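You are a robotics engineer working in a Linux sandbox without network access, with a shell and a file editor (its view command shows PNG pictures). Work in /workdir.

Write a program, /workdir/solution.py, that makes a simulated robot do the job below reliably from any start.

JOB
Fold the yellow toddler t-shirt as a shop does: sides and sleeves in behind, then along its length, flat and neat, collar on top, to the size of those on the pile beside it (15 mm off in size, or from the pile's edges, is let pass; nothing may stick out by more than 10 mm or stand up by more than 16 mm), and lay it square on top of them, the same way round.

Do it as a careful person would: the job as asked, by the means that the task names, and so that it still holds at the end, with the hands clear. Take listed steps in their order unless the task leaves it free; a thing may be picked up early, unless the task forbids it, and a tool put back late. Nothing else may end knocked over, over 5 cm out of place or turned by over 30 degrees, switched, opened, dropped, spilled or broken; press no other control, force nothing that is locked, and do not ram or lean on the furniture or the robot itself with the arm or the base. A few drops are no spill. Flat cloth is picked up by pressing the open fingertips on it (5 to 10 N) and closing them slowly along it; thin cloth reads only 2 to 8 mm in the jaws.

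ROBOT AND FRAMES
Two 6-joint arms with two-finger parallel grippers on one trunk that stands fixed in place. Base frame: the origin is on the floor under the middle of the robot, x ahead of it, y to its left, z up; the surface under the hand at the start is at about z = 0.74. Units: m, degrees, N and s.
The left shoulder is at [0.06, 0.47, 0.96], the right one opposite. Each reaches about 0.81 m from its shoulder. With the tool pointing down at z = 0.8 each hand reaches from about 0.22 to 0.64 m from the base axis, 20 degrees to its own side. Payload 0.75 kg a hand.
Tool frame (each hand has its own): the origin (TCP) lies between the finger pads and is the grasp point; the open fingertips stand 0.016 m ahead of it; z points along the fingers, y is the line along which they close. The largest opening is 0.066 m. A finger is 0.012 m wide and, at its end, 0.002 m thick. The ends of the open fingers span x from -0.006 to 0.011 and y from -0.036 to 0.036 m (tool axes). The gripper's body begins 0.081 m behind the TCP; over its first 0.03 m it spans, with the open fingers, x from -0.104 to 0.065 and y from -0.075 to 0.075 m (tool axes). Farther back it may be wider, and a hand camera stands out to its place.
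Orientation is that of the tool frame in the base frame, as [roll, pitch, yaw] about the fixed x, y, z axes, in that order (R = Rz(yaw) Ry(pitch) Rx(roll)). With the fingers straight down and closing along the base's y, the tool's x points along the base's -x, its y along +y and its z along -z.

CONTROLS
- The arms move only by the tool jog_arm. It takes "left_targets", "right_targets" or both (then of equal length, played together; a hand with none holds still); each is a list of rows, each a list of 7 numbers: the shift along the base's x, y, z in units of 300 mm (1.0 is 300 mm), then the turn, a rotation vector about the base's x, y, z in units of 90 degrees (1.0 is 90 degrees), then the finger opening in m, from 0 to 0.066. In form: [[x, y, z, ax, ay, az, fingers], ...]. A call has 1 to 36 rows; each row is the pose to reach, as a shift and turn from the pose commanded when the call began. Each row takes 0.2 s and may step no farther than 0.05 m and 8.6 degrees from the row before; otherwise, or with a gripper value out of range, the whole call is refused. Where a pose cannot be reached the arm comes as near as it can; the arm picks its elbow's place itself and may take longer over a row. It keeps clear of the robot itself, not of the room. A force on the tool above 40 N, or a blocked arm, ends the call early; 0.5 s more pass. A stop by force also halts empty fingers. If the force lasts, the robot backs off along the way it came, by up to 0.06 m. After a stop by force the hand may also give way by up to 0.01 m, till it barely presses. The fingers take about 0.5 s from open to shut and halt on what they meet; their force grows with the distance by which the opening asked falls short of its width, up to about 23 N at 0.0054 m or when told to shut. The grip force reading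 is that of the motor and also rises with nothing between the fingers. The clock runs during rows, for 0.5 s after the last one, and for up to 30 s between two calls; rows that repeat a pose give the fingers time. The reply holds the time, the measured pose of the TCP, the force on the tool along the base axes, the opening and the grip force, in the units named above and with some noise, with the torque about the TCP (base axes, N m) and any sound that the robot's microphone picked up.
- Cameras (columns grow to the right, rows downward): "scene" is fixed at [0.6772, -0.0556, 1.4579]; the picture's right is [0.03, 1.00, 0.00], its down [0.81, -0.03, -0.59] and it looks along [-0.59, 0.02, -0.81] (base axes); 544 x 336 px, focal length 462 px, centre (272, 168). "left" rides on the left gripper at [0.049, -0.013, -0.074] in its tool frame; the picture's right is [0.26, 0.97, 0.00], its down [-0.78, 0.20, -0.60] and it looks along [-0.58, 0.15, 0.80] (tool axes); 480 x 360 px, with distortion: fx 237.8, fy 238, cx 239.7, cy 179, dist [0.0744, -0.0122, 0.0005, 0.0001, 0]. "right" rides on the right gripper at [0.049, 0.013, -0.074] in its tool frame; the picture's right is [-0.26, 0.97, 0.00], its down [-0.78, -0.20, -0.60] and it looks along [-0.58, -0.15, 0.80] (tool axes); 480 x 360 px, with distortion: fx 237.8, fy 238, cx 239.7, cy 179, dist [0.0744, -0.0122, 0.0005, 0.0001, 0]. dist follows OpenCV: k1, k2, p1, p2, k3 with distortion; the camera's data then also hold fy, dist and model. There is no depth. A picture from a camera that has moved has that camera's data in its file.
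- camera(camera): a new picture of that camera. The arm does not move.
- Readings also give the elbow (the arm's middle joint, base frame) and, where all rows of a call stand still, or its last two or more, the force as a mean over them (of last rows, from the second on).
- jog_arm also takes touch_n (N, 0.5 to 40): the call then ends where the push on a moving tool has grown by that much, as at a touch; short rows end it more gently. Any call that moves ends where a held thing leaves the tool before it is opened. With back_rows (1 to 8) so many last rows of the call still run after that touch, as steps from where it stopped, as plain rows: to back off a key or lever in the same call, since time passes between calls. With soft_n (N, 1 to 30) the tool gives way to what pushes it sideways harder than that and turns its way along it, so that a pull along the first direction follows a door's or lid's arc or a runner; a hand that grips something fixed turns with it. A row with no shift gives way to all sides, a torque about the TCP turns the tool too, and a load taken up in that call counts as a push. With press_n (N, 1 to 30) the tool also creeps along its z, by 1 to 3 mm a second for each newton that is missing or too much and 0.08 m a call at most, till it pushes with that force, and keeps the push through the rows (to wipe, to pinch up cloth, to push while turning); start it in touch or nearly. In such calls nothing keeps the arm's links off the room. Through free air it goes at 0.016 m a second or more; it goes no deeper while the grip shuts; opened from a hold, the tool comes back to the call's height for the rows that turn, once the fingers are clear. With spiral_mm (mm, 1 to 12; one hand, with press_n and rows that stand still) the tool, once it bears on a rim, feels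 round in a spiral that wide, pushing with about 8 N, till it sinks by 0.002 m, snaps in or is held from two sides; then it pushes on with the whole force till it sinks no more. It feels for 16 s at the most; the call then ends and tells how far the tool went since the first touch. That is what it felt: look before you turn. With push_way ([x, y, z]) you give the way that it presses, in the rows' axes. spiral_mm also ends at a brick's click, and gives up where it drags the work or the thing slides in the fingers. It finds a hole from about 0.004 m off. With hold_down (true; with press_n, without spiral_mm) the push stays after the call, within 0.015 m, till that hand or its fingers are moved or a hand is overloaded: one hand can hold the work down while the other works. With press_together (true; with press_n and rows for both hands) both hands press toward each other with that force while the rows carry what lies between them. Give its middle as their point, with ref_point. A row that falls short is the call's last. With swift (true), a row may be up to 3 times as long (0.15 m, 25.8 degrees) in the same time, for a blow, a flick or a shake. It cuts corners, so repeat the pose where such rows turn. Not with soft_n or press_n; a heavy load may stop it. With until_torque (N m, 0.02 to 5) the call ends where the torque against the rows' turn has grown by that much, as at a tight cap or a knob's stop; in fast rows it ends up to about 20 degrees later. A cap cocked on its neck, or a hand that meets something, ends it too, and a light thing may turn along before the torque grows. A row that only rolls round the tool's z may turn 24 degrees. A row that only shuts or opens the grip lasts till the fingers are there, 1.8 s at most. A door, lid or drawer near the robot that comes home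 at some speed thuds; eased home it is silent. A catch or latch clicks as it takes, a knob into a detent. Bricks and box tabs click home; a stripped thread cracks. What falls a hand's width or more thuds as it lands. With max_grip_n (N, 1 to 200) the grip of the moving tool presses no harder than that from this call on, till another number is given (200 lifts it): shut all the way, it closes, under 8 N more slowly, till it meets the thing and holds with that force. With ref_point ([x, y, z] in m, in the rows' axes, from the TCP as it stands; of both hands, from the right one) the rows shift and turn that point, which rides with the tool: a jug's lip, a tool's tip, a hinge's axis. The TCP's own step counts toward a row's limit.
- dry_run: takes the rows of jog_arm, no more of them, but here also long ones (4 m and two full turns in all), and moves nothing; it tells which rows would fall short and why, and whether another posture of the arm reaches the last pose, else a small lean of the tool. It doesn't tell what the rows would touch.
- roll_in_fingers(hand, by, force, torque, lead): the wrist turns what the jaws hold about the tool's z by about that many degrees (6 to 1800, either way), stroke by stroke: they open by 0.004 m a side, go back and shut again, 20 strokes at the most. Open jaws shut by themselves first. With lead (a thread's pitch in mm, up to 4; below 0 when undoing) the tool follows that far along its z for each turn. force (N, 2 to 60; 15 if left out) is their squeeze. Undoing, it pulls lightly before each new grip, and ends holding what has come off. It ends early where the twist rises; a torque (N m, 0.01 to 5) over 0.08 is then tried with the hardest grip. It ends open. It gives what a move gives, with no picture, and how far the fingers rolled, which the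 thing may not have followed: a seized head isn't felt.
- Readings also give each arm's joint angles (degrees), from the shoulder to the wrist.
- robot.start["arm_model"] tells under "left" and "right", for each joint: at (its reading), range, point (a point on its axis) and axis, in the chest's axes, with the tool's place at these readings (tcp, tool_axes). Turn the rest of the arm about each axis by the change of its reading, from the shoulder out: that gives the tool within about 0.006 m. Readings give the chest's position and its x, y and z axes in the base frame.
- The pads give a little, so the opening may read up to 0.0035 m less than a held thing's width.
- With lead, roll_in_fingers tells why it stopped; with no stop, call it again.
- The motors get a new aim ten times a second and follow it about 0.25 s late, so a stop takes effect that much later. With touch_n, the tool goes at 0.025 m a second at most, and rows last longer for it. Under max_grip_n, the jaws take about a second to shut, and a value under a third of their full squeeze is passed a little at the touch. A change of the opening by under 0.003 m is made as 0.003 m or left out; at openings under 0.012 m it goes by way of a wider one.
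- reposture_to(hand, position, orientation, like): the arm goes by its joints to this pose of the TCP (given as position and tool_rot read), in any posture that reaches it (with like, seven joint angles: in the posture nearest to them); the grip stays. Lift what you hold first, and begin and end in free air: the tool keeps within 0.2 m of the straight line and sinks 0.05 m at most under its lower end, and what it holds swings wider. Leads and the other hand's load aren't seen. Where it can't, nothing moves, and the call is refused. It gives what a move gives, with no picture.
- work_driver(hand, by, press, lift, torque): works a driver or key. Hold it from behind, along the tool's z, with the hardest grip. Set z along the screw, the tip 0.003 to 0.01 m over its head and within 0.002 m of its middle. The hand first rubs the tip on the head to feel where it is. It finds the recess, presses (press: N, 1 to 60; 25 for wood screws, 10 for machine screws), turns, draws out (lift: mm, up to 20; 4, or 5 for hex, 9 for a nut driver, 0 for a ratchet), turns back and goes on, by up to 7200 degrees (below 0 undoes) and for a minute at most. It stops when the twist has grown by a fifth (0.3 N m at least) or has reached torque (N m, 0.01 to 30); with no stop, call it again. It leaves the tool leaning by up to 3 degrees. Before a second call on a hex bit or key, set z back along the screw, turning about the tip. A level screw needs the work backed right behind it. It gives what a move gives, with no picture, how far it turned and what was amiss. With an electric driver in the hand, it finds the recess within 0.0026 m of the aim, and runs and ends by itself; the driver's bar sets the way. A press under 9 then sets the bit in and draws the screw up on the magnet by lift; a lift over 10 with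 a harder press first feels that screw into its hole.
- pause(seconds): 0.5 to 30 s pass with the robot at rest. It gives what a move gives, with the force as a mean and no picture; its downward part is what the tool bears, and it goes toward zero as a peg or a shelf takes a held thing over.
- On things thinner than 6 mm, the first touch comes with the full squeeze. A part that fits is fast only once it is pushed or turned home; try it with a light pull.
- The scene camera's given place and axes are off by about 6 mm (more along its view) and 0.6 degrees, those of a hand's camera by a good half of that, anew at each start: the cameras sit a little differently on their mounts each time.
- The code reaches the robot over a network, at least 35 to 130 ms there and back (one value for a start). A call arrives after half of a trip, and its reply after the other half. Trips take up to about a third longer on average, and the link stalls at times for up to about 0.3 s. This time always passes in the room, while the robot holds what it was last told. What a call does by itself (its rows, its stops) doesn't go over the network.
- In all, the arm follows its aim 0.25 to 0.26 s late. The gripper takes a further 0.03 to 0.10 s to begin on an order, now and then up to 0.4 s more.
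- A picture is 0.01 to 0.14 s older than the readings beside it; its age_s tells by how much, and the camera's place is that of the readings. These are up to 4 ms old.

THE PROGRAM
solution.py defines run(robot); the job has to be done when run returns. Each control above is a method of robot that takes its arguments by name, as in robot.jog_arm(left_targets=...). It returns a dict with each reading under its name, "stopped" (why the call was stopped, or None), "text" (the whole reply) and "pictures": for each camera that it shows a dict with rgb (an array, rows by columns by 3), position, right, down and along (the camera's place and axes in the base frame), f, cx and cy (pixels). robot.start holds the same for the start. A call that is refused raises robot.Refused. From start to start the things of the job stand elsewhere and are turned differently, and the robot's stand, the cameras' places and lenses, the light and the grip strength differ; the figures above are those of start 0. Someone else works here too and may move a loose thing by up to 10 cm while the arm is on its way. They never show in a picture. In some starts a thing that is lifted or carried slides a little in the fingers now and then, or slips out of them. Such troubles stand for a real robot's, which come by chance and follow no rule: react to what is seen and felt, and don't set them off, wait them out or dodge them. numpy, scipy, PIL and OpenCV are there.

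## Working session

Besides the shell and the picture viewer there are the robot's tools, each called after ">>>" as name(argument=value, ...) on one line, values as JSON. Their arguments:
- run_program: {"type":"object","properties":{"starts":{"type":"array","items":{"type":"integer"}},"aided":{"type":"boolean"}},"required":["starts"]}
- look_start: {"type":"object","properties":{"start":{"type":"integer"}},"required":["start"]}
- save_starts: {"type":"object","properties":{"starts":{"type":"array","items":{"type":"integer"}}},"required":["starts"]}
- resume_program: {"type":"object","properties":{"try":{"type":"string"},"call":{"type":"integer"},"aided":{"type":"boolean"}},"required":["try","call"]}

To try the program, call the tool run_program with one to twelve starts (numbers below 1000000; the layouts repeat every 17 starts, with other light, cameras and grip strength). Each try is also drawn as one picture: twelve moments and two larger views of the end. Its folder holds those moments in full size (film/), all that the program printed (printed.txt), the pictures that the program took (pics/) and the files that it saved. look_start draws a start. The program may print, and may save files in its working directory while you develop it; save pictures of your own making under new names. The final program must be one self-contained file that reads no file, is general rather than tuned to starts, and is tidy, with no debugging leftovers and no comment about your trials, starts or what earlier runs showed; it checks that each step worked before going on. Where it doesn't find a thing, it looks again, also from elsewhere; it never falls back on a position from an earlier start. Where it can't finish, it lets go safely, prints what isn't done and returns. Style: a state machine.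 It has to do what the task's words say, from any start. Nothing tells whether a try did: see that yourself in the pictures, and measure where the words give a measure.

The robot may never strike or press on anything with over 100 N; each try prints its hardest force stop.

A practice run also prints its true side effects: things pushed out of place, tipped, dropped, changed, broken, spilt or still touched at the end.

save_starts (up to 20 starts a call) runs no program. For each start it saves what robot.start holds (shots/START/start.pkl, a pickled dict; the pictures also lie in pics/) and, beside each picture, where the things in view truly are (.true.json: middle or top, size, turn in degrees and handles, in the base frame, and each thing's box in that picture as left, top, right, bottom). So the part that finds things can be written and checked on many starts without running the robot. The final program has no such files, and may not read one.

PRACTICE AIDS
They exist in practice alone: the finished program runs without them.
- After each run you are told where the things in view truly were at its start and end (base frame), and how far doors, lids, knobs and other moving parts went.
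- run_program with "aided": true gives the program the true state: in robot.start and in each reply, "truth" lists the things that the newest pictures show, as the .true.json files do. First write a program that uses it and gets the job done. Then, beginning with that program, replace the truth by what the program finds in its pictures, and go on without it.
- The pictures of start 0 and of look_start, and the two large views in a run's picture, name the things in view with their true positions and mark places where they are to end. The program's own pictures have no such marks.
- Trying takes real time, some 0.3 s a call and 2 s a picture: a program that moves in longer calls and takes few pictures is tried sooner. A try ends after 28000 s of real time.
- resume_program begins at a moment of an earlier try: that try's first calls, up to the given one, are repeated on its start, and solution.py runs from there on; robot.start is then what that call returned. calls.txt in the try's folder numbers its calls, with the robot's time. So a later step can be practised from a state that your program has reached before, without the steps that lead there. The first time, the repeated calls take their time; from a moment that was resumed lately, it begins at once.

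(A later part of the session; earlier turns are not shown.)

```bash
cd /workdir/dev/final; cat c_job.py
```

```text
# ---------------------------------------------------------------- pinching cloth

# By its number of layers: the height and radius of the cloth's edge, how high the fingers wait over it,
# how low they go, how hard they press (N) and how thick it reads in the jaws when no layer is missing.
LEAST_HELD = 0.0008    # opening of jaws that hold any cloth
Cloth = namedtuple("Cloth", "height radius hover depth force held")
FLAT = Cloth(0.003, 0.0, 0.04, 0.002, 8, LEAST_HELD)
STRIP = Cloth(0.006, 0.005, 0.045, 0.002, 7, LEAST_HELD)
PACK = Cloth(0.013, 0.010, 0.06, 0.004, 6, 0.004)


class Nip(namedtuple("Nip", "at out width rot")):
    """A pinch of an edge: one finger stays on the cloth at a point, the other closes in from outside."""

    @classmethod
    def plan(cls, arm, at, out, width, rot, scoop=4.0):
        rot = tilt(rot, -out, scoop)
        return cls(at, out, width, arm.within_reach(at + 0.025 * out, rot, rot[:, 1]))

    def pose(self, share, z, push=0.0):
        """The hand, open by a share of the width, with its lower fingertip at the height z."""
        across, half = self.rot[:, 1] * np.sign(self.rot[:, 1] @ self.out), self.width * share / 2
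        tip = self.at + across * half
        tip[2] = self.at[2] + z + abs(across[2]) * half + 0.006 * abs(self.rot[2, 0])
        return Pose(tip, self.rot, 2 * half, push)


def jaws(nips, share, z, push=0.0):
    return {arm: nip.pose(share, z, push) for arm, nip in nips.items()}


class Hands(Rig):
    """What the hands can do with cloth."""

    def aim(self, nips, cloth, outline=None, search=0.0, choose=lambda edges: edges):
        """Hover over the nips and move each with the outline as its hand's camera sees it there.
        Returns them, and whether every hand recognised the outline."""
        planned, nips, recognised = nips, dict(nips), True
        for rise in (0.03, 0.0):
            self.hover(jaws(nips, 1, cloth.hover + rise), jaws(nips, 1, cloth.hover))
            moved, recognised = 0.0, True
            for arm, nip in nips.items() if outline is not None else ():
                edges = choose(near(yellow_edges([self.see(arm)], cloth), nip.at, 0.1))
                slack = [0.02, 0.02, 0.12 if search > 0.03 else 0.03]
                fit, good = fit_outline(edges, lambda: outline - planned[arm].at[:2], [*nip.at[:2], 0], slack, search)
                LOG(f"    NEAR {arm.name} {mm(fit[:2] - planned[arm].at[:2])} {math.degrees(fit[2]):.1f} {len(good)}/{len(edges)}")  # DEV
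                if len(good) < max(18, 0.5 * len(edges)):
                    recognised = False
                    continue
                moved = max(moved, np.linalg.norm(fit[:2] - nip.at[:2]))
                nips[arm] = nip._replace(at=np.r_[fit[:2], TABLE])
            if moved < 0.045:
                break
        return nips, recognised

    def pinch(self, nips, cloth, least):
        """Press the fingertips down and close them along the cloth. Returns the nips that hold."""
        self.go(jaws(nips, 1, 0.8 * cloth.hover), jaws(nips, 1, 0.014), jaws(nips, 1, cloth.depth),
                jaws(nips, 1, cloth.depth, 2), step=0.015, turn=7, hold=1)
        for arm in nips:
            give = arm.forward(arm.q)[2][2] ** 2 @ arm.GIVE
            arm.bias[2] += np.clip((arm.force[2] - cloth.force) * give, -0.007, 0.006)
        shares = [1, *np.linspace(1, 0, 9), 0, 0]
        closed = self.play({arm: [nip.pose(share, cloth.depth, 2) for share in shares] for arm, nip in nips.items()})
        for arm in nips:
            arm.bias[2] = 0
        LOG(f"    PINCH {[(arm.name, arm.opening, mm(arm.error()[:3])) for arm in nips]}")  # DEV
        return {arm: nip for arm, nip in nips.items()
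                if closed and least < arm.opening < 0.015 and np.linalg.norm(arm.error()[:2]) < 0.018}

    def take_hold(self, nips, cloth):
        """Pinch at every nip, each time a little deeper in where a hand got too little. Returns the nips, or None."""
        held = {}
        for least in (cloth.held, cloth.held, LEAST_HELD):
            held.update(self.pinch(nips, cloth, least))
            nips = {arm: nip._replace(at=nip.at - 0.004 * nip.out) for arm, nip in nips.items() if arm not in held}
            if not nips:
                return held
            self.go({arm: arm.shifted(0.006 * UP, grip=nip.width, push=0) for arm, nip in nips.items()}, rows=3)
            self.hover(jaws(nips, 1, cloth.hover))
        if held:
            self.let_go(held, 0 * UP, 0.024)
        return None

    def swing(self, arm, tip, rot, rows):
        """Carry the pinched edge over in an arc. False if it was lost."""
        start, path = arm.goal._replace(push=0), []
        radius = np.linalg.norm((tip - start.tip)[:2]) / 2
        for share in np.linspace(0, 1, rows + 1)[1:]:
            at = start.tip + (tip - start.tip) * (1 - math.cos(math.pi * share)) / 2 + 0.8 * radius * math.sin(math.pi * share) * UP
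            path.append(Pose(at, arm.within_reach(at, blend(start, Pose(tip, rot), share).rot), 0.0))
        return self.play({arm: path}, learn=0.7) and arm.opening > LEAST_HELD

    def let_go(self, arms, sweep, opening, lead=0.0):
        """Open, brush the cloth off the fingers by a sweep, of which a share goes with the opening, and rise."""
        self.go({arm: arm.shifted(lead * sweep, grip=opening, push=0) for arm in arms}, hold=1)
        rest = (1 - lead) * sweep
        self.go({arm: arm.shifted(rest) for arm in arms}, {arm: arm.shifted(rest + 0.06 * UP) for arm in arms}, step=0.03, rows=3)

    def pair(self, frame, u, half, z, grip=0.0, push=0.0):
        """Both hands side by side on a frame's axis, closing along it."""
        left = frame.facing(1)
        return {arm: Pose(left.at(u, arm.side * half, z), tilt(attitude(frame.yaw + 90 * arm.side), -arm.side * left.V, 16), grip, push)
                for arm in self.arms}

    def look_down(self, x, y, z, yaw, lean):
        """Pictures from both hands, held as each other's mirror image."""
        return self.look({arm: Pose(np.array([x, arm.side * y, z]), attitude(-arm.side * yaw, lean)) for arm in self.arms})

    def look_over(self, arm, frame, spots, z):
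        """Pictures from over a frame, the camera looking across it."""
        rot = tilt(attitude(frame.yaw - 90 * frame.side), frame.V, 12)
        return [self.look({arm: Pose(np.r_[frame.at(u, v)[:2], z + 0.19], rot)})[0] for u, v in spots]


# ---------------------------------------------------------------- the job

# Places (x, y, z, yaw, lean) from which both hands look for the shirt.
FIRST_TOUR = [(0.42, 0.13, 1.10, 0, 0), (0.34, 0.14, 0.95, 25, -10), (0.42, 0.17, 1.02, 75, 5), (0.50, 0.17, 0.95, 35, 15)]
SHORT_TOUR = [(0.55, 0.15, 0.95, 20, 10), (0.36, 0.14, 1.0, 0, -5)]
WIDE_TOUR = [(0.40, 0.30, 1.10, -30, 0), (0.45, 0.15, 1.12, 0, 10), (0.34, 0.20, 1.10, 0, -10)]
STAGE = Frame([0.282, 0.0], 0)    # the hem's middle, when both arms reach all of the shirt

SHIRT_THICKNESS = 0.02    # folded
ROUNDING = 0.008          # a folded shirt is this much larger than its top shows
HEM_GATHER, SLEEVE_GATHER, STRIP_GATHER, PACK_GATHER = 0.023, 0.025, 0.020, 0.030    # cloth taken into the jaws
HEM_SLACK = 0.008         # an edge is laid this much short of its mirror image in the fold line
SLEEVE_SLACK = (0.010, 0.015)    # the same for the first sleeve and the second
FOLD_SLACK = 0.0185       # the same for the hem in the fold along the length
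SHEAR = 0.011             # by which the layers slide on each other as the pack is turned over
PACK_GRIP = -0.010        # where along the pack it is taken, from its middle
LANDING = (0.003, 0.008)  # the pack is aimed this much ahead of and beyond the pile's middle
LANDING_LEAN = 45
PAT_DEPTH, PAT_INSET = 0.006, 0.020
EDGE_LIMIT, STICK_OUT_LIMIT, STAND_UP_LIMIT = 0.015, 0.010, 0.016

STEPS = ["the sides are not folded in", "the shirt is not folded along its length", "the shirt is not on the pile"]


class GiveUp(Exception):
    pass


class Job:
    """The state machine. Each state is a method that does one step, checks it and returns the next state."""

    def __init__(self, robot):
        self.hands = Hands(robot)
        self.arms = self.hands.arms
        self.tries = Counter()
        self.undone = list(STEPS)
        self.sightings = []                           # of the flat shirt, for the calibration
        self.folds = {arm: () for arm in self.arms}   # distances of each side's fold line from the middle
        self.begun = set()                            # the arms whose side is no longer flat
        self.stray = None                             # a corner (u, v) that is neither flat nor folded in
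        self.shirt = self.pack = self.pile = None     # frames at the shirt's hem and the others' middles
        self.smooth = True
        self.carrier = self.arms[1]                   # the arm on the pile's side
        self.size = self.pack_size = np.array(FOLDED_SIZE)
        self.pile_top = TABLE + 2 * SHIRT_THICKNESS
        self.nip = None                               # the carrier's hold on the pack
        self.pats = []

    def run(self):
        state = self.survey
        try:
            while state:
                LOG(f"== {state.__name__}")  # DEV
                state = state()
        except GiveUp as reason:
            print("Giving up:", reason)
        except Exception as error:
            print("Giving up after an error:", repr(error))
            import traceback; LOG(traceback.format_exc())  # DEV
            for arm in self.arms:
                arm.resync(arm.goal.grip)
        self.retire()
        print("Not done: " + "; ".join(self.undone) + "." if self.undone else "The shirt lies folded on the pile.")

    def attempt(self, step, most):
        """Count a try at a step, and give up when there have been too many."""
        self.tries[step] += 1
        if self.tries[step] > most:
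            raise GiveUp(f"could not {step}")
        return self.tries[step]

    def retire(self):
        """Put down whatever is held and lift the hands clear."""
        holding = [arm for arm in self.arms if arm.goal.grip < 0.003 and arm.opening > LEAST_HELD]
        if holding:
            self.hands.go({arm: arm.shifted(min(self.pile_top + 0.02 - arm.goal.tip[2], 0) * UP) for arm in holding}, step=0.02)
            self.hands.let_go(holding, 0.01 * UP, OPEN / 2)
        self.hands.go({arm: arm.shifted(max(1.0 - arm.goal.tip[2], 0) * UP, grip=OPEN, push=0) for arm in self.arms})

    # ------------------------------------------------------------ finding things

    def outline(self, changes={}):
        folds = {**self.folds, **changes}
        return joined(*(half_outline(*folds[arm]) for arm in self.arms))

    def find_shirt(self, views, tour):
        """Find the shirt as it is folded so far. While it is flat, the arms are calibrated on it."""
        flat = not any(self.folds.values())
        yaws = np.arange(-180, 180, 4) if flat else self.shirt.yaw + np.arange(-40, 41, 4)
        for places in (tour, WIDE_TOUR):
            views = views + [view for place in places for view in self.hands.look_down(*place)]
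            pose, cover = rough_pose(views, self.outline(), yaws)
            if cover > 0.5:
                break
            views.append(self.hands.see())
        else:
            raise GiveUp("the yellow shirt is not to be seen")
        if flat:
            before = [(arm.offsets, arm.mount) for arm in self.arms]
            pose, share = calibrate(self.sightings + [(views, pose)], self.arms)
            self.smooth = share > 0.82
            if self.smooth or not self.sightings:
                self.sightings.append((views, pose))
            else:
                for arm, calibration in zip(self.arms, before):
                    arm.offsets, arm.mount = calibration
            for arm in self.arms:
                arm.goal = Pose(*arm.where(), arm.goal.grip)
        else:
            pose, self.smooth = fit_outline(yellow_edges(views, STRIP), self.outline, pose, [0.03, 0.03, 0.1], 0.024)[0], True
        self.shirt = Frame.fitted(pose)
        dev_fit(self, f"cover {cover:.2f} smooth {self.smooth} {share if flat else 0:.2f}")  # DEV
        return views

    def find_pile(self, arms):
        """Look out to the side of these arms for the pile."""
        for x, y, z, yaw in ((0.40, 0.33, 1.05, 90), (0.42, 0.20, 1.08, 70), (0.36, 0.40, 1.05, 45)):
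            for arm in arms:
                parked = Pose(np.array([0.40, -0.25 * arm.side, 0.92]), attitude(0))
                self.hands.go({arm: Pose(np.array([x, arm.side * y, z]), attitude(arm.side * yaw, -5)), self.hands.other(arm): parked})
                views = [self.hands.see(arm)]
                middle, area = largest_patch(views, "blue", self.pile_top - 0.01)
                if area > 0.5 * self.size.prod():
                    fit, good = fit_pile(blue_edges(views, self.pile_top), middle)
                    if len(good) > 80:
                        self.carrier, self.pile = arm, Frame.fitted(fit, -arm.side, self.pile_top)
                        dev_pile(self, "far", fit, good)  # DEV
                        return
        raise GiveUp("the pile is not to be seen")

    def refit_pile(self, views, slack):
        """Place the pile from close by. Returns the size that it shows, or None if it isn't where it was."""
        fit, good = fit_outline(blue_edges(views, self.pile_top), pile_outline, [*self.pile.pose, *(self.size - ROUNDING)],
                                [0.05, 0.05, 0.1, slack, slack], 0.024)
        if len(good) < 150:
            return None
        self.pile = Frame.fitted(fit, self.pile.side, self.pile_top)
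        dev_pile(self, "near", fit, good)  # DEV
        return fit[3:]

    def pack_edges(self, edges, frame):
        """Leave out the middle of the pack's fold, where its print shows."""
        u, v = frame.local(edges).T
        return edges[(u > -0.05) | (abs(v) > 0.06)]

    def find_pack(self, views, guess):
        """Place the folded shirt near a guess. False if it isn't there."""
        edges = self.pack_edges(near(yellow_edges(views, PACK), guess.o, 0.2), guess)
        fit, good = fit_outline(edges, pack_outline, [*guess.pose, *self.pack_size], [0.03, 0.03, 0.2, 0.012, 0.012], 0.032)
        self.pack = Frame.fitted(fit, self.pile.side)
        dev_pack(self, guess, fit, good, edges)  # DEV
        if len(good) < max(80, 0.5 * len(edges)):
            return False
        self.pack_size = fit[3:]
        return True

    def survey(self):
        pictures = self.hands.robot.start["pictures"]
        views = self.find_shirt([self.hands.scene] + [View(pictures[arm.name], arm) for arm in self.arms], FIRST_TOUR)
        if largest_patch(views, "blue", self.pile_top)[0][1] > 0:
            self.carrier = self.arms[0]
        return self.measure_pile

    def measure_pile(self):
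        """The pile's height, in whole shirts, and the size to fold to."""
        self.attempt("measure the pile", 3)
< truncated lines 282-393 >
...        self.folds[arm] = tuple(fit[3:])
            if not found or np.linalg.norm(self.shirt.o - before.o) > 0.03:
                return self.locate
            return self.fold_length if all(self.folds.values()) else self.fold_hem
        hem = out[u[out] < 0.06]
        if len(hem) >= 10:
            corner = hem[np.argsort(v[hem])[-3]]
            self.stray = (max(u[corner] - 0.01, 0), v[corner]) if v[corner] < HEM_CORNER - 0.015 else None
            return self.fold_hem
        corner = out[np.argsort(v[out])[-3]]
        self.stray = (u[corner], v[corner]) if v[corner] < CUFF - 0.05 else None
        return self.fold_sleeve

    def fold_length(self):
        """Take the hem with both hands, draw the shirt back by it and lay it over the collar."""
        self.undone = STEPS[1:]
        first, hands = self.attempt("fold the shirt along its length", 4) == 1, self.hands
        edges = yellow_edges(hands.look(hands.pair(self.shirt, 0.17, 0.11, 0.21, OPEN)), STRIP)
        end = self.shirt.local(edges[edges[:, 2:] @ self.shirt.U[:2] < -0.8])[:, 0]
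        guess = [*self.shirt.pose, *self.folds[self.arms[0]], *self.folds[self.arms[1]], np.median(end) if len(end) > 20 else 0.0]
        fit, good = fit_outline(edges, strip_outline, guess, [0.03, 0.03, 0.1, 0.015, 0.015, 0.015, 0.015, 0.005], 0.024)
        if len(good) < 150:
            return self.locate
        strip, outline, grip = Frame.fitted(fit), strip_outline(*fit[3:]), fit[7] + STRIP_GATHER
        self.shirt = strip
        dev_fit(self, f"strip folds {mm(fit[3:])} {len(good)}/{len(edges)} end {mm(guess[-1])}")  # DEV
        poses = hands.pair(strip, 0, 0, 0)
        nips = {arm: Nip.plan(arm, strip.at(grip, arm.side * (edge - 0.022)), -strip.U, STRIP_GATHER + 0.014, poses[arm].rot, 6)
                for arm, edge in zip(self.arms, fit[[3, 5]])}
        nips, recognised = hands.aim(nips, STRIP, strip.place(outline), 0.016)
        nips = (recognised or not first) and hands.take_hold(nips, STRIP)
        if not nips:
            return self.locate

        left, right = (nips[arm].at for arm in self.arms)
        hem, half, back = Frame((left + right) / 2, strip.yaw), (left - right) @ strip.V / 2, 0.045
        way = [(0, 0.03), (-back / 2, 0.08), (-back, 0.125), (0.01 - back, 0.16), (0.08 - back, 0.172), (0.16 - back, 0.155)]
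        carried = hands.go(*[hands.pair(hem, u, half, z) for u, z in way], step=0.028, learn=0.5)
        if not carried or min(arm.opening for arm in self.arms) < LEAST_HELD:
            hands.go(hands.pair(hem, 0, half, min(self.arms[0].goal.tip[2] - TABLE, 0.1)), hands.pair(hem, -0.01, half, 0.025), step=0.028)
            hands.let_go(self.arms, -0.01 * hem.U, 0.024)
            return self.locate

        neck = strip.moved(NECK - 0.045 - back, 0)
        edges = near(yellow_edges([hands.see(arm) for arm in self.arms], STRIP), neck.o, 0.14)
        collar, good = fit_outline(edges, lambda: outline - [NECK, 0], neck.pose, [0.03, 0.02, 0.05], 0.04)
        self.shirt = Frame.fitted(collar).moved(-NECK, 0)
        dev_fit(self, f"collar {mm(collar[:2] - neck.o[:2])} {len(good)}/{len(edges)}")  # DEV
        self.shirt = self.shirt.moved(0, (fit[4] - fit[6]) / 2).facing(self.pile.side)
        reach = min(2 * (LENGTH - self.size[0]) - FOLD_SLACK, NECK)
        end = self.shirt.moved(reach - grip, -0.9 * SHEAR, -math.degrees(SHEAR / 0.19))
        hands.go(hands.pair(end, -0.055, half, 0.125), hands.pair(end, -0.02, half, 0.08), hands.pair(end, 0, half, 0.04),
                 step=0.022, hold=1, learn=0.8)
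        hands.let_go(self.arms, 0.025 * end.U + 0.004 * UP, 0.024)
        return self.check_pack

    def check_pack(self):
        views = [view for u in (0.29, 0.335) for view in self.hands.look(self.hands.pair(self.shirt, u, 0.10, 0.17, OPEN))]
        if not self.find_pack(views, self.shirt.moved(LENGTH - self.size[0] / 2, 0)):
            return self.seek_pack
        self.undone = STEPS[2:]
        return self.seek_pile

    # ------------------------------------------------------------ onto the pile

    def seek_pile(self):
        self.attempt("keep track of the pile", 4)
        self.find_pile([self.carrier])
        return self.slide

    def seek_pack(self):
        """Look all over for the folded shirt. If it has fallen open, it is folded again."""
        self.attempt("find the folded shirt", 3)
        views = [view for place in WIDE_TOUR for view in self.hands.look_down(*place)]
        middle, area = largest_patch(views, "yellow", TABLE + PACK.height)
        if area and abs(self.pile.local(middle)).max() < 0.12:
            raise GiveUp("the shirt has not come down on the pile as it should")
        if area > 1.5 * self.size.prod():
            return self.locate
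        if area < 0.5 * self.size.prod() or not self.find_pack(views, Frame(middle, self.pack.yaw, self.pile.side)):
            return self.seek_pack
        self.undone = STEPS[2:]
        return self.seek_pile

    def beside_pile(self):
        """Where the pack has to lie to be turned over onto the pile; closer to it where the arm is stretched."""
        goal = self.pile.moved(LANDING[0], self.size[1] + 0.010 + SHEAR / 4)
        if np.linalg.norm((goal.at(PACK_GRIP, self.size[1] / 2) - self.carrier.shoulder)[:2]) > 0.61:
            goal = goal.moved(0, -0.006)
        return Frame([max(goal.o[0], 0.275), goal.o[1]], goal.yaw, goal.side)

    def slide(self):
        """Press two fingertips on the pack and slide it next to the pile, turned as that is."""
        first = self.attempt("slide the shirt to the pile", 8) == 1
        hands, arm, pack, goal = self.hands, self.carrier, self.pack, self.beside_pile()

        def fingers(share, z):
            return {arm: Pose(pack.o + (goal.o - pack.o) * share + z * UP, attitude(pack.yaw + (goal.yaw - pack.yaw) * share))}

        hands.hover({arm: Pose(pack.at(0, -0.1 * first, 0.15), attitude(pack.yaw))}, fingers(0, 0.09), fingers(0, 0.055))
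        hands.go(fingers(0, 0.01), step=0.02, hold=1)
        hands.go(*[fingers(share, 0.01) for share in (0.25, 0.5, 0.75, 1)], step=0.018, turn=7, hold=1)
        hands.steer(arm)
        hands.go(fingers(1, 0.01), fingers(1, 0.07), step=0.02)
        return self.check_slide

    def check_slide(self):
        goal = self.beside_pile()
        views = self.hands.look_over(self.carrier, goal, [(0.025, v) for v in (0.02, -0.06, -0.16, -0.24)], self.pile_top)
        if not self.find_pack(views[:2], goal):
            return self.seek_pack
        if self.refit_pile(views[2:], 0.004) is None:
            return self.seek_pile
        goal = self.beside_pile()
        u, v = goal.local(self.pack.o)
        off = max(abs(u) / 0.006, abs(v - 0.003) / 0.011, abs(self.pack.yaw - goal.yaw) / 3)
        dev_slid(self, u, v, self.pack.yaw - goal.yaw)  # DEV
        return self.take_pack if off < 1 + 0.5 * (self.tries["slide the shirt to the pile"] - 1) else self.slide

    def carry(self, v, z, lean=0.0):
        """The carrier with the pack's edge at v and z from the middle of the pile's top, its fingers leaning back."""
        pile, (nip, scoop, along) = self.pile, self.nip
        u0, v0 = pile.local(nip.at)
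        share = np.clip((v - 0.06) / (v0 - 0.06), 0, 1)
        rot = tilt(about(UP, (pile.yaw - self.pack.yaw) * (1 - share)) @ nip.rot, pile.V, lean + scoop)
        return {self.carrier: Pose(pile.at(along + (u0 - along) * share, v, z), rot, 0.0)}

    def take_pack(self):
        """Pinch the pack's edge that is away from the pile, lift it and see that every layer has come along."""
        deeper = 0.005 * (self.attempt("lift the folded shirt", 4) - 1)
        hands, arm, pack, gather = self.hands, self.carrier, self.pack, PACK_GATHER + deeper
        for u, scoop in ((PACK_GRIP, 8), (PACK_GRIP, 4), (PACK_GRIP - 0.012, 4), (PACK_GRIP - 0.024, 0)):
            nip = Nip.plan(arm, pack.at(u, self.pack_size[1] / 2 - gather), pack.V, gather + 0.018, attitude(pack.yaw), scoop)
            if hands.can_reach(arm, [nip.pose(1, PACK.hover), nip.pose(1, 0, 2), nip.pose(0, 0, 2)]):
                break
        seen = hands.aim({arm: nip}, PACK, pack.place(pack_outline(*self.pack_size)), choose=lambda edges: self.pack_edges(edges, pack))[0]
        nips = hands.take_hold({arm: nip._replace(at=pack.at(u, pack.local(seen[arm].at)[1]))}, PACK)
        if not nips:
            return self.check_slide
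        self.nip = nips[arm], scoop, u + LANDING[0]
        v, table = self.pile.local(nips[arm].at)[1], TABLE - self.pile_top
        lifted = hands.go(self.carry(v - 0.005, table + 0.035, -scoop), self.carry(v - 0.03, table + 0.07),
                          self.carry(v - 0.08, table + 0.11), step=0.018, turn=7, learn=0.5)
        view, edge = hands.see(), pack.local(nips[arm].at)[1] + gather
        strip = level_grid(np.linspace(-0.05, 0.05, 21), edge - np.linspace(0.014, 0.03, 5), 0.003) @ pack.axes.T + pack.o
        left = view.sample(view.yellow, strip).mean()
        LOG(f"    LIFTED {arm.opening} left {left:.2f} table {view.sample(view.table, strip).mean():.2f} u {mm(u)} scoop {scoop}")  # DEV
        if lifted and arm.opening > LEAST_HELD and left < 0.6:
            return self.turn_over
        hands.go(self.carry(v - 0.03, table + 0.07), self.carry(v, table + 0.03, -scoop), step=0.018, turn=7)
        hands.let_go([arm], 0.03 * pack.V, 0.024)
        return self.check_slide

    def turn_over(self):
        """Carry the edge across the pile, so that the pack rolls over onto it, and lay it on the pile's far edge."""
        hands, arm = self.hands, self.carrier
        end = -self.pack.local(self.nip[0].at)[1] - LANDING[1]
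        for lean in LANDING_LEAN * np.array([1, 0.7, 0.4, 0]):
            way = [(0.10, 0.10, 0), (0.035, 0.125, 0), (-0.02, 0.11, lean / 3), (end + 0.022, 0.07, 0.7 * lean), (end + 0.008, 0.03, lean)]
            if hands.can_reach(arm, [self.carry(*place)[arm] for place in way + [(end - 0.05, 0.03, lean)]]):
                break
        hands.go(*[self.carry(*place) for place in way[:2]], step=0.018, turn=7, learn=0.6)
        if arm.opening > LEAST_HELD:
            hands.go(*[self.carry(*place) for place in way[2:]], step=0.018, turn=7, hold=1, learn=0.6)
        if arm.opening > LEAST_HELD:
            edges = blue_edges([hands.see(arm)], self.pile_top)
            u, v = self.pile.local(edges).T
            off = (v + self.size[1] / 2 - 0.0075)[(edges[:, 2:] @ self.pile.V[:2] < -0.8) & (abs(u) < 0.07)]
            off = off[abs(off) < 0.03]
            moved = np.clip(np.median(off), -0.02, 0.008) if len(off) > 12 else 0.0
            dev_result(self, f"held lean {lean} end {mm(end)} edge {len(off)} moved {mm(moved)} o {arm.opening}")  # DEV
            hands.go(self.carry(end + moved, 0.02, lean), rows=2, hold=1)
            self.pile = self.pile.moved(0, moved)
        hands.let_go([arm], -0.05 * self.pile.V + 0.008 * UP, 0.02, lead=0.08)
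        return self.inspect

    def inspect(self):
        """Measure the shirt on the pile, and choose where to pat it."""
        pile, half = self.pile, self.size / 2
        spots = [(0.025, -0.09), (-0.01, -0.04), (0.05, -0.01), (-0.01, 0.03), (0.04, 0.06)]
        views = self.hands.look_over(self.carrier, pile, spots, self.pile_top)
        clarity, neck_u, neck_v, turn = find_collar(views, pile, 0.013)
        if clarity < 0.012 or math.hypot(neck_u - half[0], neck_v) > 0.08:
            dev_result(self, f"nocollar {clarity:.3f}")  # DEV
            return self.seek_pack
        edges = near(np.concatenate([view.edges(view.yellow_border(True), self.pile_top + 0.012, 0.009) for view in views]), pile.o, 0.18)
        (u, v), (out_u, out_v) = pile.local(edges).T, (edges[:, 2:] @ pile.axes[:2, :2]).T

        def edge(where, values, fallback):
            return np.median(values[where]) if where.sum() > 3 else fallback

        sides = np.array([[edge((sign * out_v > 0.7) & (sign * v > 0.05) & (abs(u - middle) < 0.03), sign * v, half[1])
                           for middle in (-0.05, 0.05)] for sign in (1, -1)])
        fold = np.array([edge((out_u < -0.7) & (u < -0.05) & (abs(v - middle) < 0.015), -u, half[0]) for middle in (0.07, -0.07)])
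        collar = neck_u + LENGTH - NECK
        u, v, heights = relief(views, pile)
        inside = (u > 0.012 - fold.min()) & (u < neck_u - 0.015) & (v < sides[0].min() - 0.01) & (-v < sides[1].min() - 0.01)
        level = np.median(heights[inside & np.isfinite(heights)]) if (inside & np.isfinite(heights)).any() else SHIRT_THICKNESS
        bumps = np.where(inside, ndi.median_filter(np.nan_to_num(heights), 7) - level, 0)

        beyond = np.r_[sides.ravel() - half[1], fold - half[0], collar - half[0]]
        size = np.array([collar + fold.mean(), sides.sum(0).mean()])
        faults = {"the shirt's size is off": abs(size - self.size).max() > EDGE_LIMIT,
                  "the shirt is not square on the pile": beyond.min() < -EDGE_LIMIT or beyond.max() > STICK_OUT_LIMIT,
                  "the shirt is not flat": bumps.max() > STAND_UP_LIMIT}
        self.undone = [fault for fault, found in faults.items() if found]
        dev_result(self, f"seen neck {mm([neck_u, neck_v])} {turn} {clarity:.3f} sides {mm(sides)} fold {mm(fold)} level {mm(level)} bump {mm(bumps.max())} {self.undone}")  # DEV

        self.tries["pat"] += 1
        if self.tries["pat"] == 1:
            middle, ends = np.clip((sides[0] - sides[1]).mean() / 2, -0.01, 0.01), np.clip(fold, 0.075, 0.11)
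            self.pats = [(PAT_INSET - np.interp(v, [-0.07, 0.07], ends[::-1]), middle + v) for v in (0.062, 0.021, -0.021, -0.062)]
            self.pats += [(u, middle + v) for u, v in ((-0.035, -0.055), (-0.035, 0.055), (0.01, 0.06), (0.055, 0.06), (0.055, -0.058), (0.01, -0.058))]
            return self.pat
        self.pats = []
        while bumps.max() > 0.008 and len(self.pats) < 3 and self.tries["pat"] <= 4:
            k = np.unravel_index(bumps.argmax(), bumps.shape)
            self.pats.append((u[k], v[k]))
            bumps[np.hypot(u - u[k], v - v[k]) < 0.035] = 0
        return self.pat if self.pats else None

    def pat(self):
        """Press the chosen spots down lightly, keeping off the pile's rounded edges, which would shoot it aside."""
        pile, half = self.pile, self.size / 2

        def fingers(u, v, z, push):
            tip = pile.at(np.clip(u, 0.021 - half[0], half[0] - 0.03), np.clip(v, 0.026 - half[1], half[1] - 0.026), z)
            rot = tilt(attitude(pile.yaw - 90 * pile.side), -pile.U, np.clip(260 * (0.31 - tip[0]), 0, 30))
            return {self.carrier: Pose(tip, rot, 0.0, push)}

        LOG(f"    PATS {mm(self.pats)}")  # DEV
        self.hands.hover(fingers(*self.pats[0], 0.065, 0))
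        stroke = [(0.05, 0), (0.04, 0), (PAT_DEPTH, 2), (PAT_DEPTH, 2), (0.045, 0)]
        self.hands.go(*[fingers(*spot, *step) for spot in self.pats for step in stroke], step=0.047)
        return self.inspect


def run(robot):
    Job(robot).run()
```

```bash
cd /workdir/dev/final; sed -n 280,395p c_job.py
```

```text
        """The pile's height, in whole shirts, and the size to fold to."""
        self.attempt("measure the pile", 3)
        self.find_pile([self.carrier, self.hands.other(self.carrier)])
        views = self.hands.look_over(self.carrier, self.pile, [(0.025, -0.05), (0.025, 0.03), (0.025, 0.11)], self.pile_top)
        u, v, heights = relief(views, Frame(self.pile.o, self.pile.yaw, z=TABLE + SHIRT_THICKNESS))
        heights = heights[(abs(u) < 0.06) & (abs(v) < 0.06) & np.isfinite(heights)]
        if len(heights) < 1000:
            return self.measure_pile
        self.pile_top = TABLE + SHIRT_THICKNESS * (1 + round((np.median(heights) + 0.002) / SHIRT_THICKNESS))
        LOG(f"    HEIGHT {mm(np.median(heights) + SHIRT_THICKNESS)} {len(heights)}")  # DEV
        size = self.refit_pile(views, 0.01)
        if size is None:
            return self.measure_pile
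        self.size = size + ROUNDING
        self.hands.go({arm: Pose(np.array([0.45, 0.2 * arm.side, 0.95]), attitude(0)) for arm in self.arms})
        return self.stage

    def locate(self):
        self.attempt("keep track of the shirt", 12)
        self.find_shirt([], SHORT_TOUR)
        return self.stage

    # ------------------------------------------------------------ folding

    def stage(self):
        """Draw the shirt smooth to where both arms reach it all, pulling at the end that leads."""
        shirt, drags = self.shirt, self.tries["draw the shirt into reach"]
        ahead = shirt.o[0] - STAGE.o[0]
        off = max(abs(ahead) / 0.008, abs(shirt.at(0.3, 0)[1]) / 0.016, abs(shirt.yaw) / 4.5)
        if off < 1 + drags // 2 and (self.smooth or drags > 3):
            return self.fold_length if all(self.folds.values()) else self.fold_hem
        self.attempt("draw the shirt into reach", 8)
        if ahead > 0.015 or ahead > -0.012 and (abs(shirt.o[1]) > 0.04 or not self.smooth):
            u, half, splay, goal = 0.04, 0.115, 0, STAGE.moved(-0.032, 0)
        else:
            u, half, splay, goal = 0.30, 0.135, 45, STAGE.moved(0, 0.3 * math.sin(math.radians(0.1 * shirt.yaw)), -0.1 * shirt.yaw)

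        def fingers(frame, z, push=0.0):
            if any(self.folds.values()):
                return self.hands.pair(frame, u, 0.064, z + 0.004, push=push)
            tips = {arm: frame.at(u, arm.side * half, z) for arm in self.arms}
            return {arm: Pose(tip, arm.within_reach(tip, attitude(frame.yaw - arm.side * splay)), 0.0, push) for arm, tip in tips.items()}

        self.hands.hover(fingers(shirt, 0.03))
        self.hands.go(fingers(shirt, 0.004), fingers(shirt, 0.004, 2), fingers(goal, 0.004, 2), fingers(goal, 0.004, 2),
                      fingers(goal, 0.004), fingers(goal, 0.012), fingers(goal, 0.04), step=0.012, turn=7)
        return self.locate

    def open_side(self):
        """The arm whose side is to be folded next, and the shirt's frame with v toward that side."""
        arm = next(arm for arm in self.arms if not self.folds[arm])
        return arm, self.shirt.facing(arm.side)

    def take_side(self, arm, side, part, at, width, outline, search):
        """Pinch a part of one side while the other hand keeps away. Returns the nip, or None."""
        first = self.attempt(f"fold the {arm.name} {part} in", 4) == 1
        other = self.hands.other(arm)
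        aside = Pose(np.array([0.33, 0.24 * other.side, 1.0]), attitude(0, -5))
        if np.linalg.norm(other.goal.tip - aside.tip) > 0.02:
            self.hands.go({other: aside})
        nips = {arm: Nip.plan(arm, at, side.V, width, attitude(side.yaw))}
        nips, recognised = self.hands.aim(nips, FLAT, None if self.stray else outline, search)
        self.stray = None
        held = (recognised or not first) and self.hands.take_hold(nips, FLAT)
        return held[arm] if held else None

    def fold_hem(self):
        """Lay the hem's corner over, past its place and back, so that the fold lies close."""
        arm, side = self.open_side()
        u, corner = self.stray or (0.0, HEM_CORNER)
        v = corner - HEM_GATHER
        nip = self.take_side(arm, side, "hem", side.at(u + 0.017, v), HEM_GATHER + 0.016, side.place(self.outline()), 0.024)
        if not nip:
            return self.check_side if arm in self.begun else self.locate
        self.begun.add(arm)
        end = nip.at + 0.003 * side.U - (2 * v - self.size[1] - HEM_SLACK) * side.V
        carried = self.hands.swing(arm, end - 0.02 * side.V + 0.018 * UP, attitude(side.yaw), 12)
        if carried:
            self.hands.go({arm: Pose(end + 0.010 * UP, attitude(side.yaw), 0.0)}, rows=2)
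        self.hands.let_go([arm], -0.035 * side.V, 0.018)
        return self.fold_sleeve if carried and not self.tries[f"fold the {arm.name} sleeve in"] else self.check_side

    def fold_sleeve(self):
        """Lay the sleeve over. The fold of the hem has drawn it a little toward the hem."""
        arm, side = self.open_side()
        second, drawn = any(self.folds.values()), 0.025
        u, cuff = self.stray or (0.267, CUFF)
        v, outline = cuff - SLEEVE_GATHER, side.moved(-drawn, 0).place(self.outline())
        if not self.take_side(arm, side, "sleeve", side.at(u, v), SLEEVE_GATHER + 0.013, outline, 0.04):
            return self.check_side
        end = side.at(min(u + drawn, 0.3), self.size[1] + SLEEVE_SLACK[second] - v, 0.028 if second else 0.02)
        self.hands.swing(arm, end, attitude(side.yaw), 18)
        self.hands.let_go([arm], -0.025 * side.V + 0.004 * UP, 0.02)
        return self.check_side

    def check_side(self):
        """Find the fold line, and go back to whatever still lies outside it."""
        arm, _ = self.open_side()
        views = self.hands.look({arm: Pose(np.array([0.54, 0.03 * arm.side, 0.98]), attitude(0))})
        views += self.hands.look({arm: Pose(np.array([0.35, 0.15 * arm.side, 1.0]), attitude(0, -8))})
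        views.append(self.hands.see(self.hands.other(arm)))
        edges, half, before = yellow_edges(views, FLAT._replace(height=0.004, radius=0.003)), self.size[1] / 2, self.shirt
        for search in (0.024, 0.104):
            fit, good = fit_outline(edges, lambda *fold: self.outline({arm: fold}), [*before.pose, half, half],
                                    [0.03, 0.03, 0.1, 0.015, 0.015], search)
            found = len(good) > max(100, 0.4 * len(edges))
            if found:
                self.shirt = Frame.fitted(fit)
                break
        u, v = self.shirt.facing(arm.side).local(edges).T
        out = np.flatnonzero((v > half + 0.025) & (v < CUFF + 0.03) & (u > -0.03) & (u < LENGTH))
        dev_fit(self, f"side {arm.name} folds {mm(fit[3:])} {len(good)}/{len(edges)} out {len(out)} {mm(np.sort(v)[-5:])}")  # DEV
        if len(out) < 10:
            self.folds[arm] = tuple(fit[3:])
            if not found or np.linalg.norm(self.shirt.o - before.o) > 0.03:
                return self.locate
```

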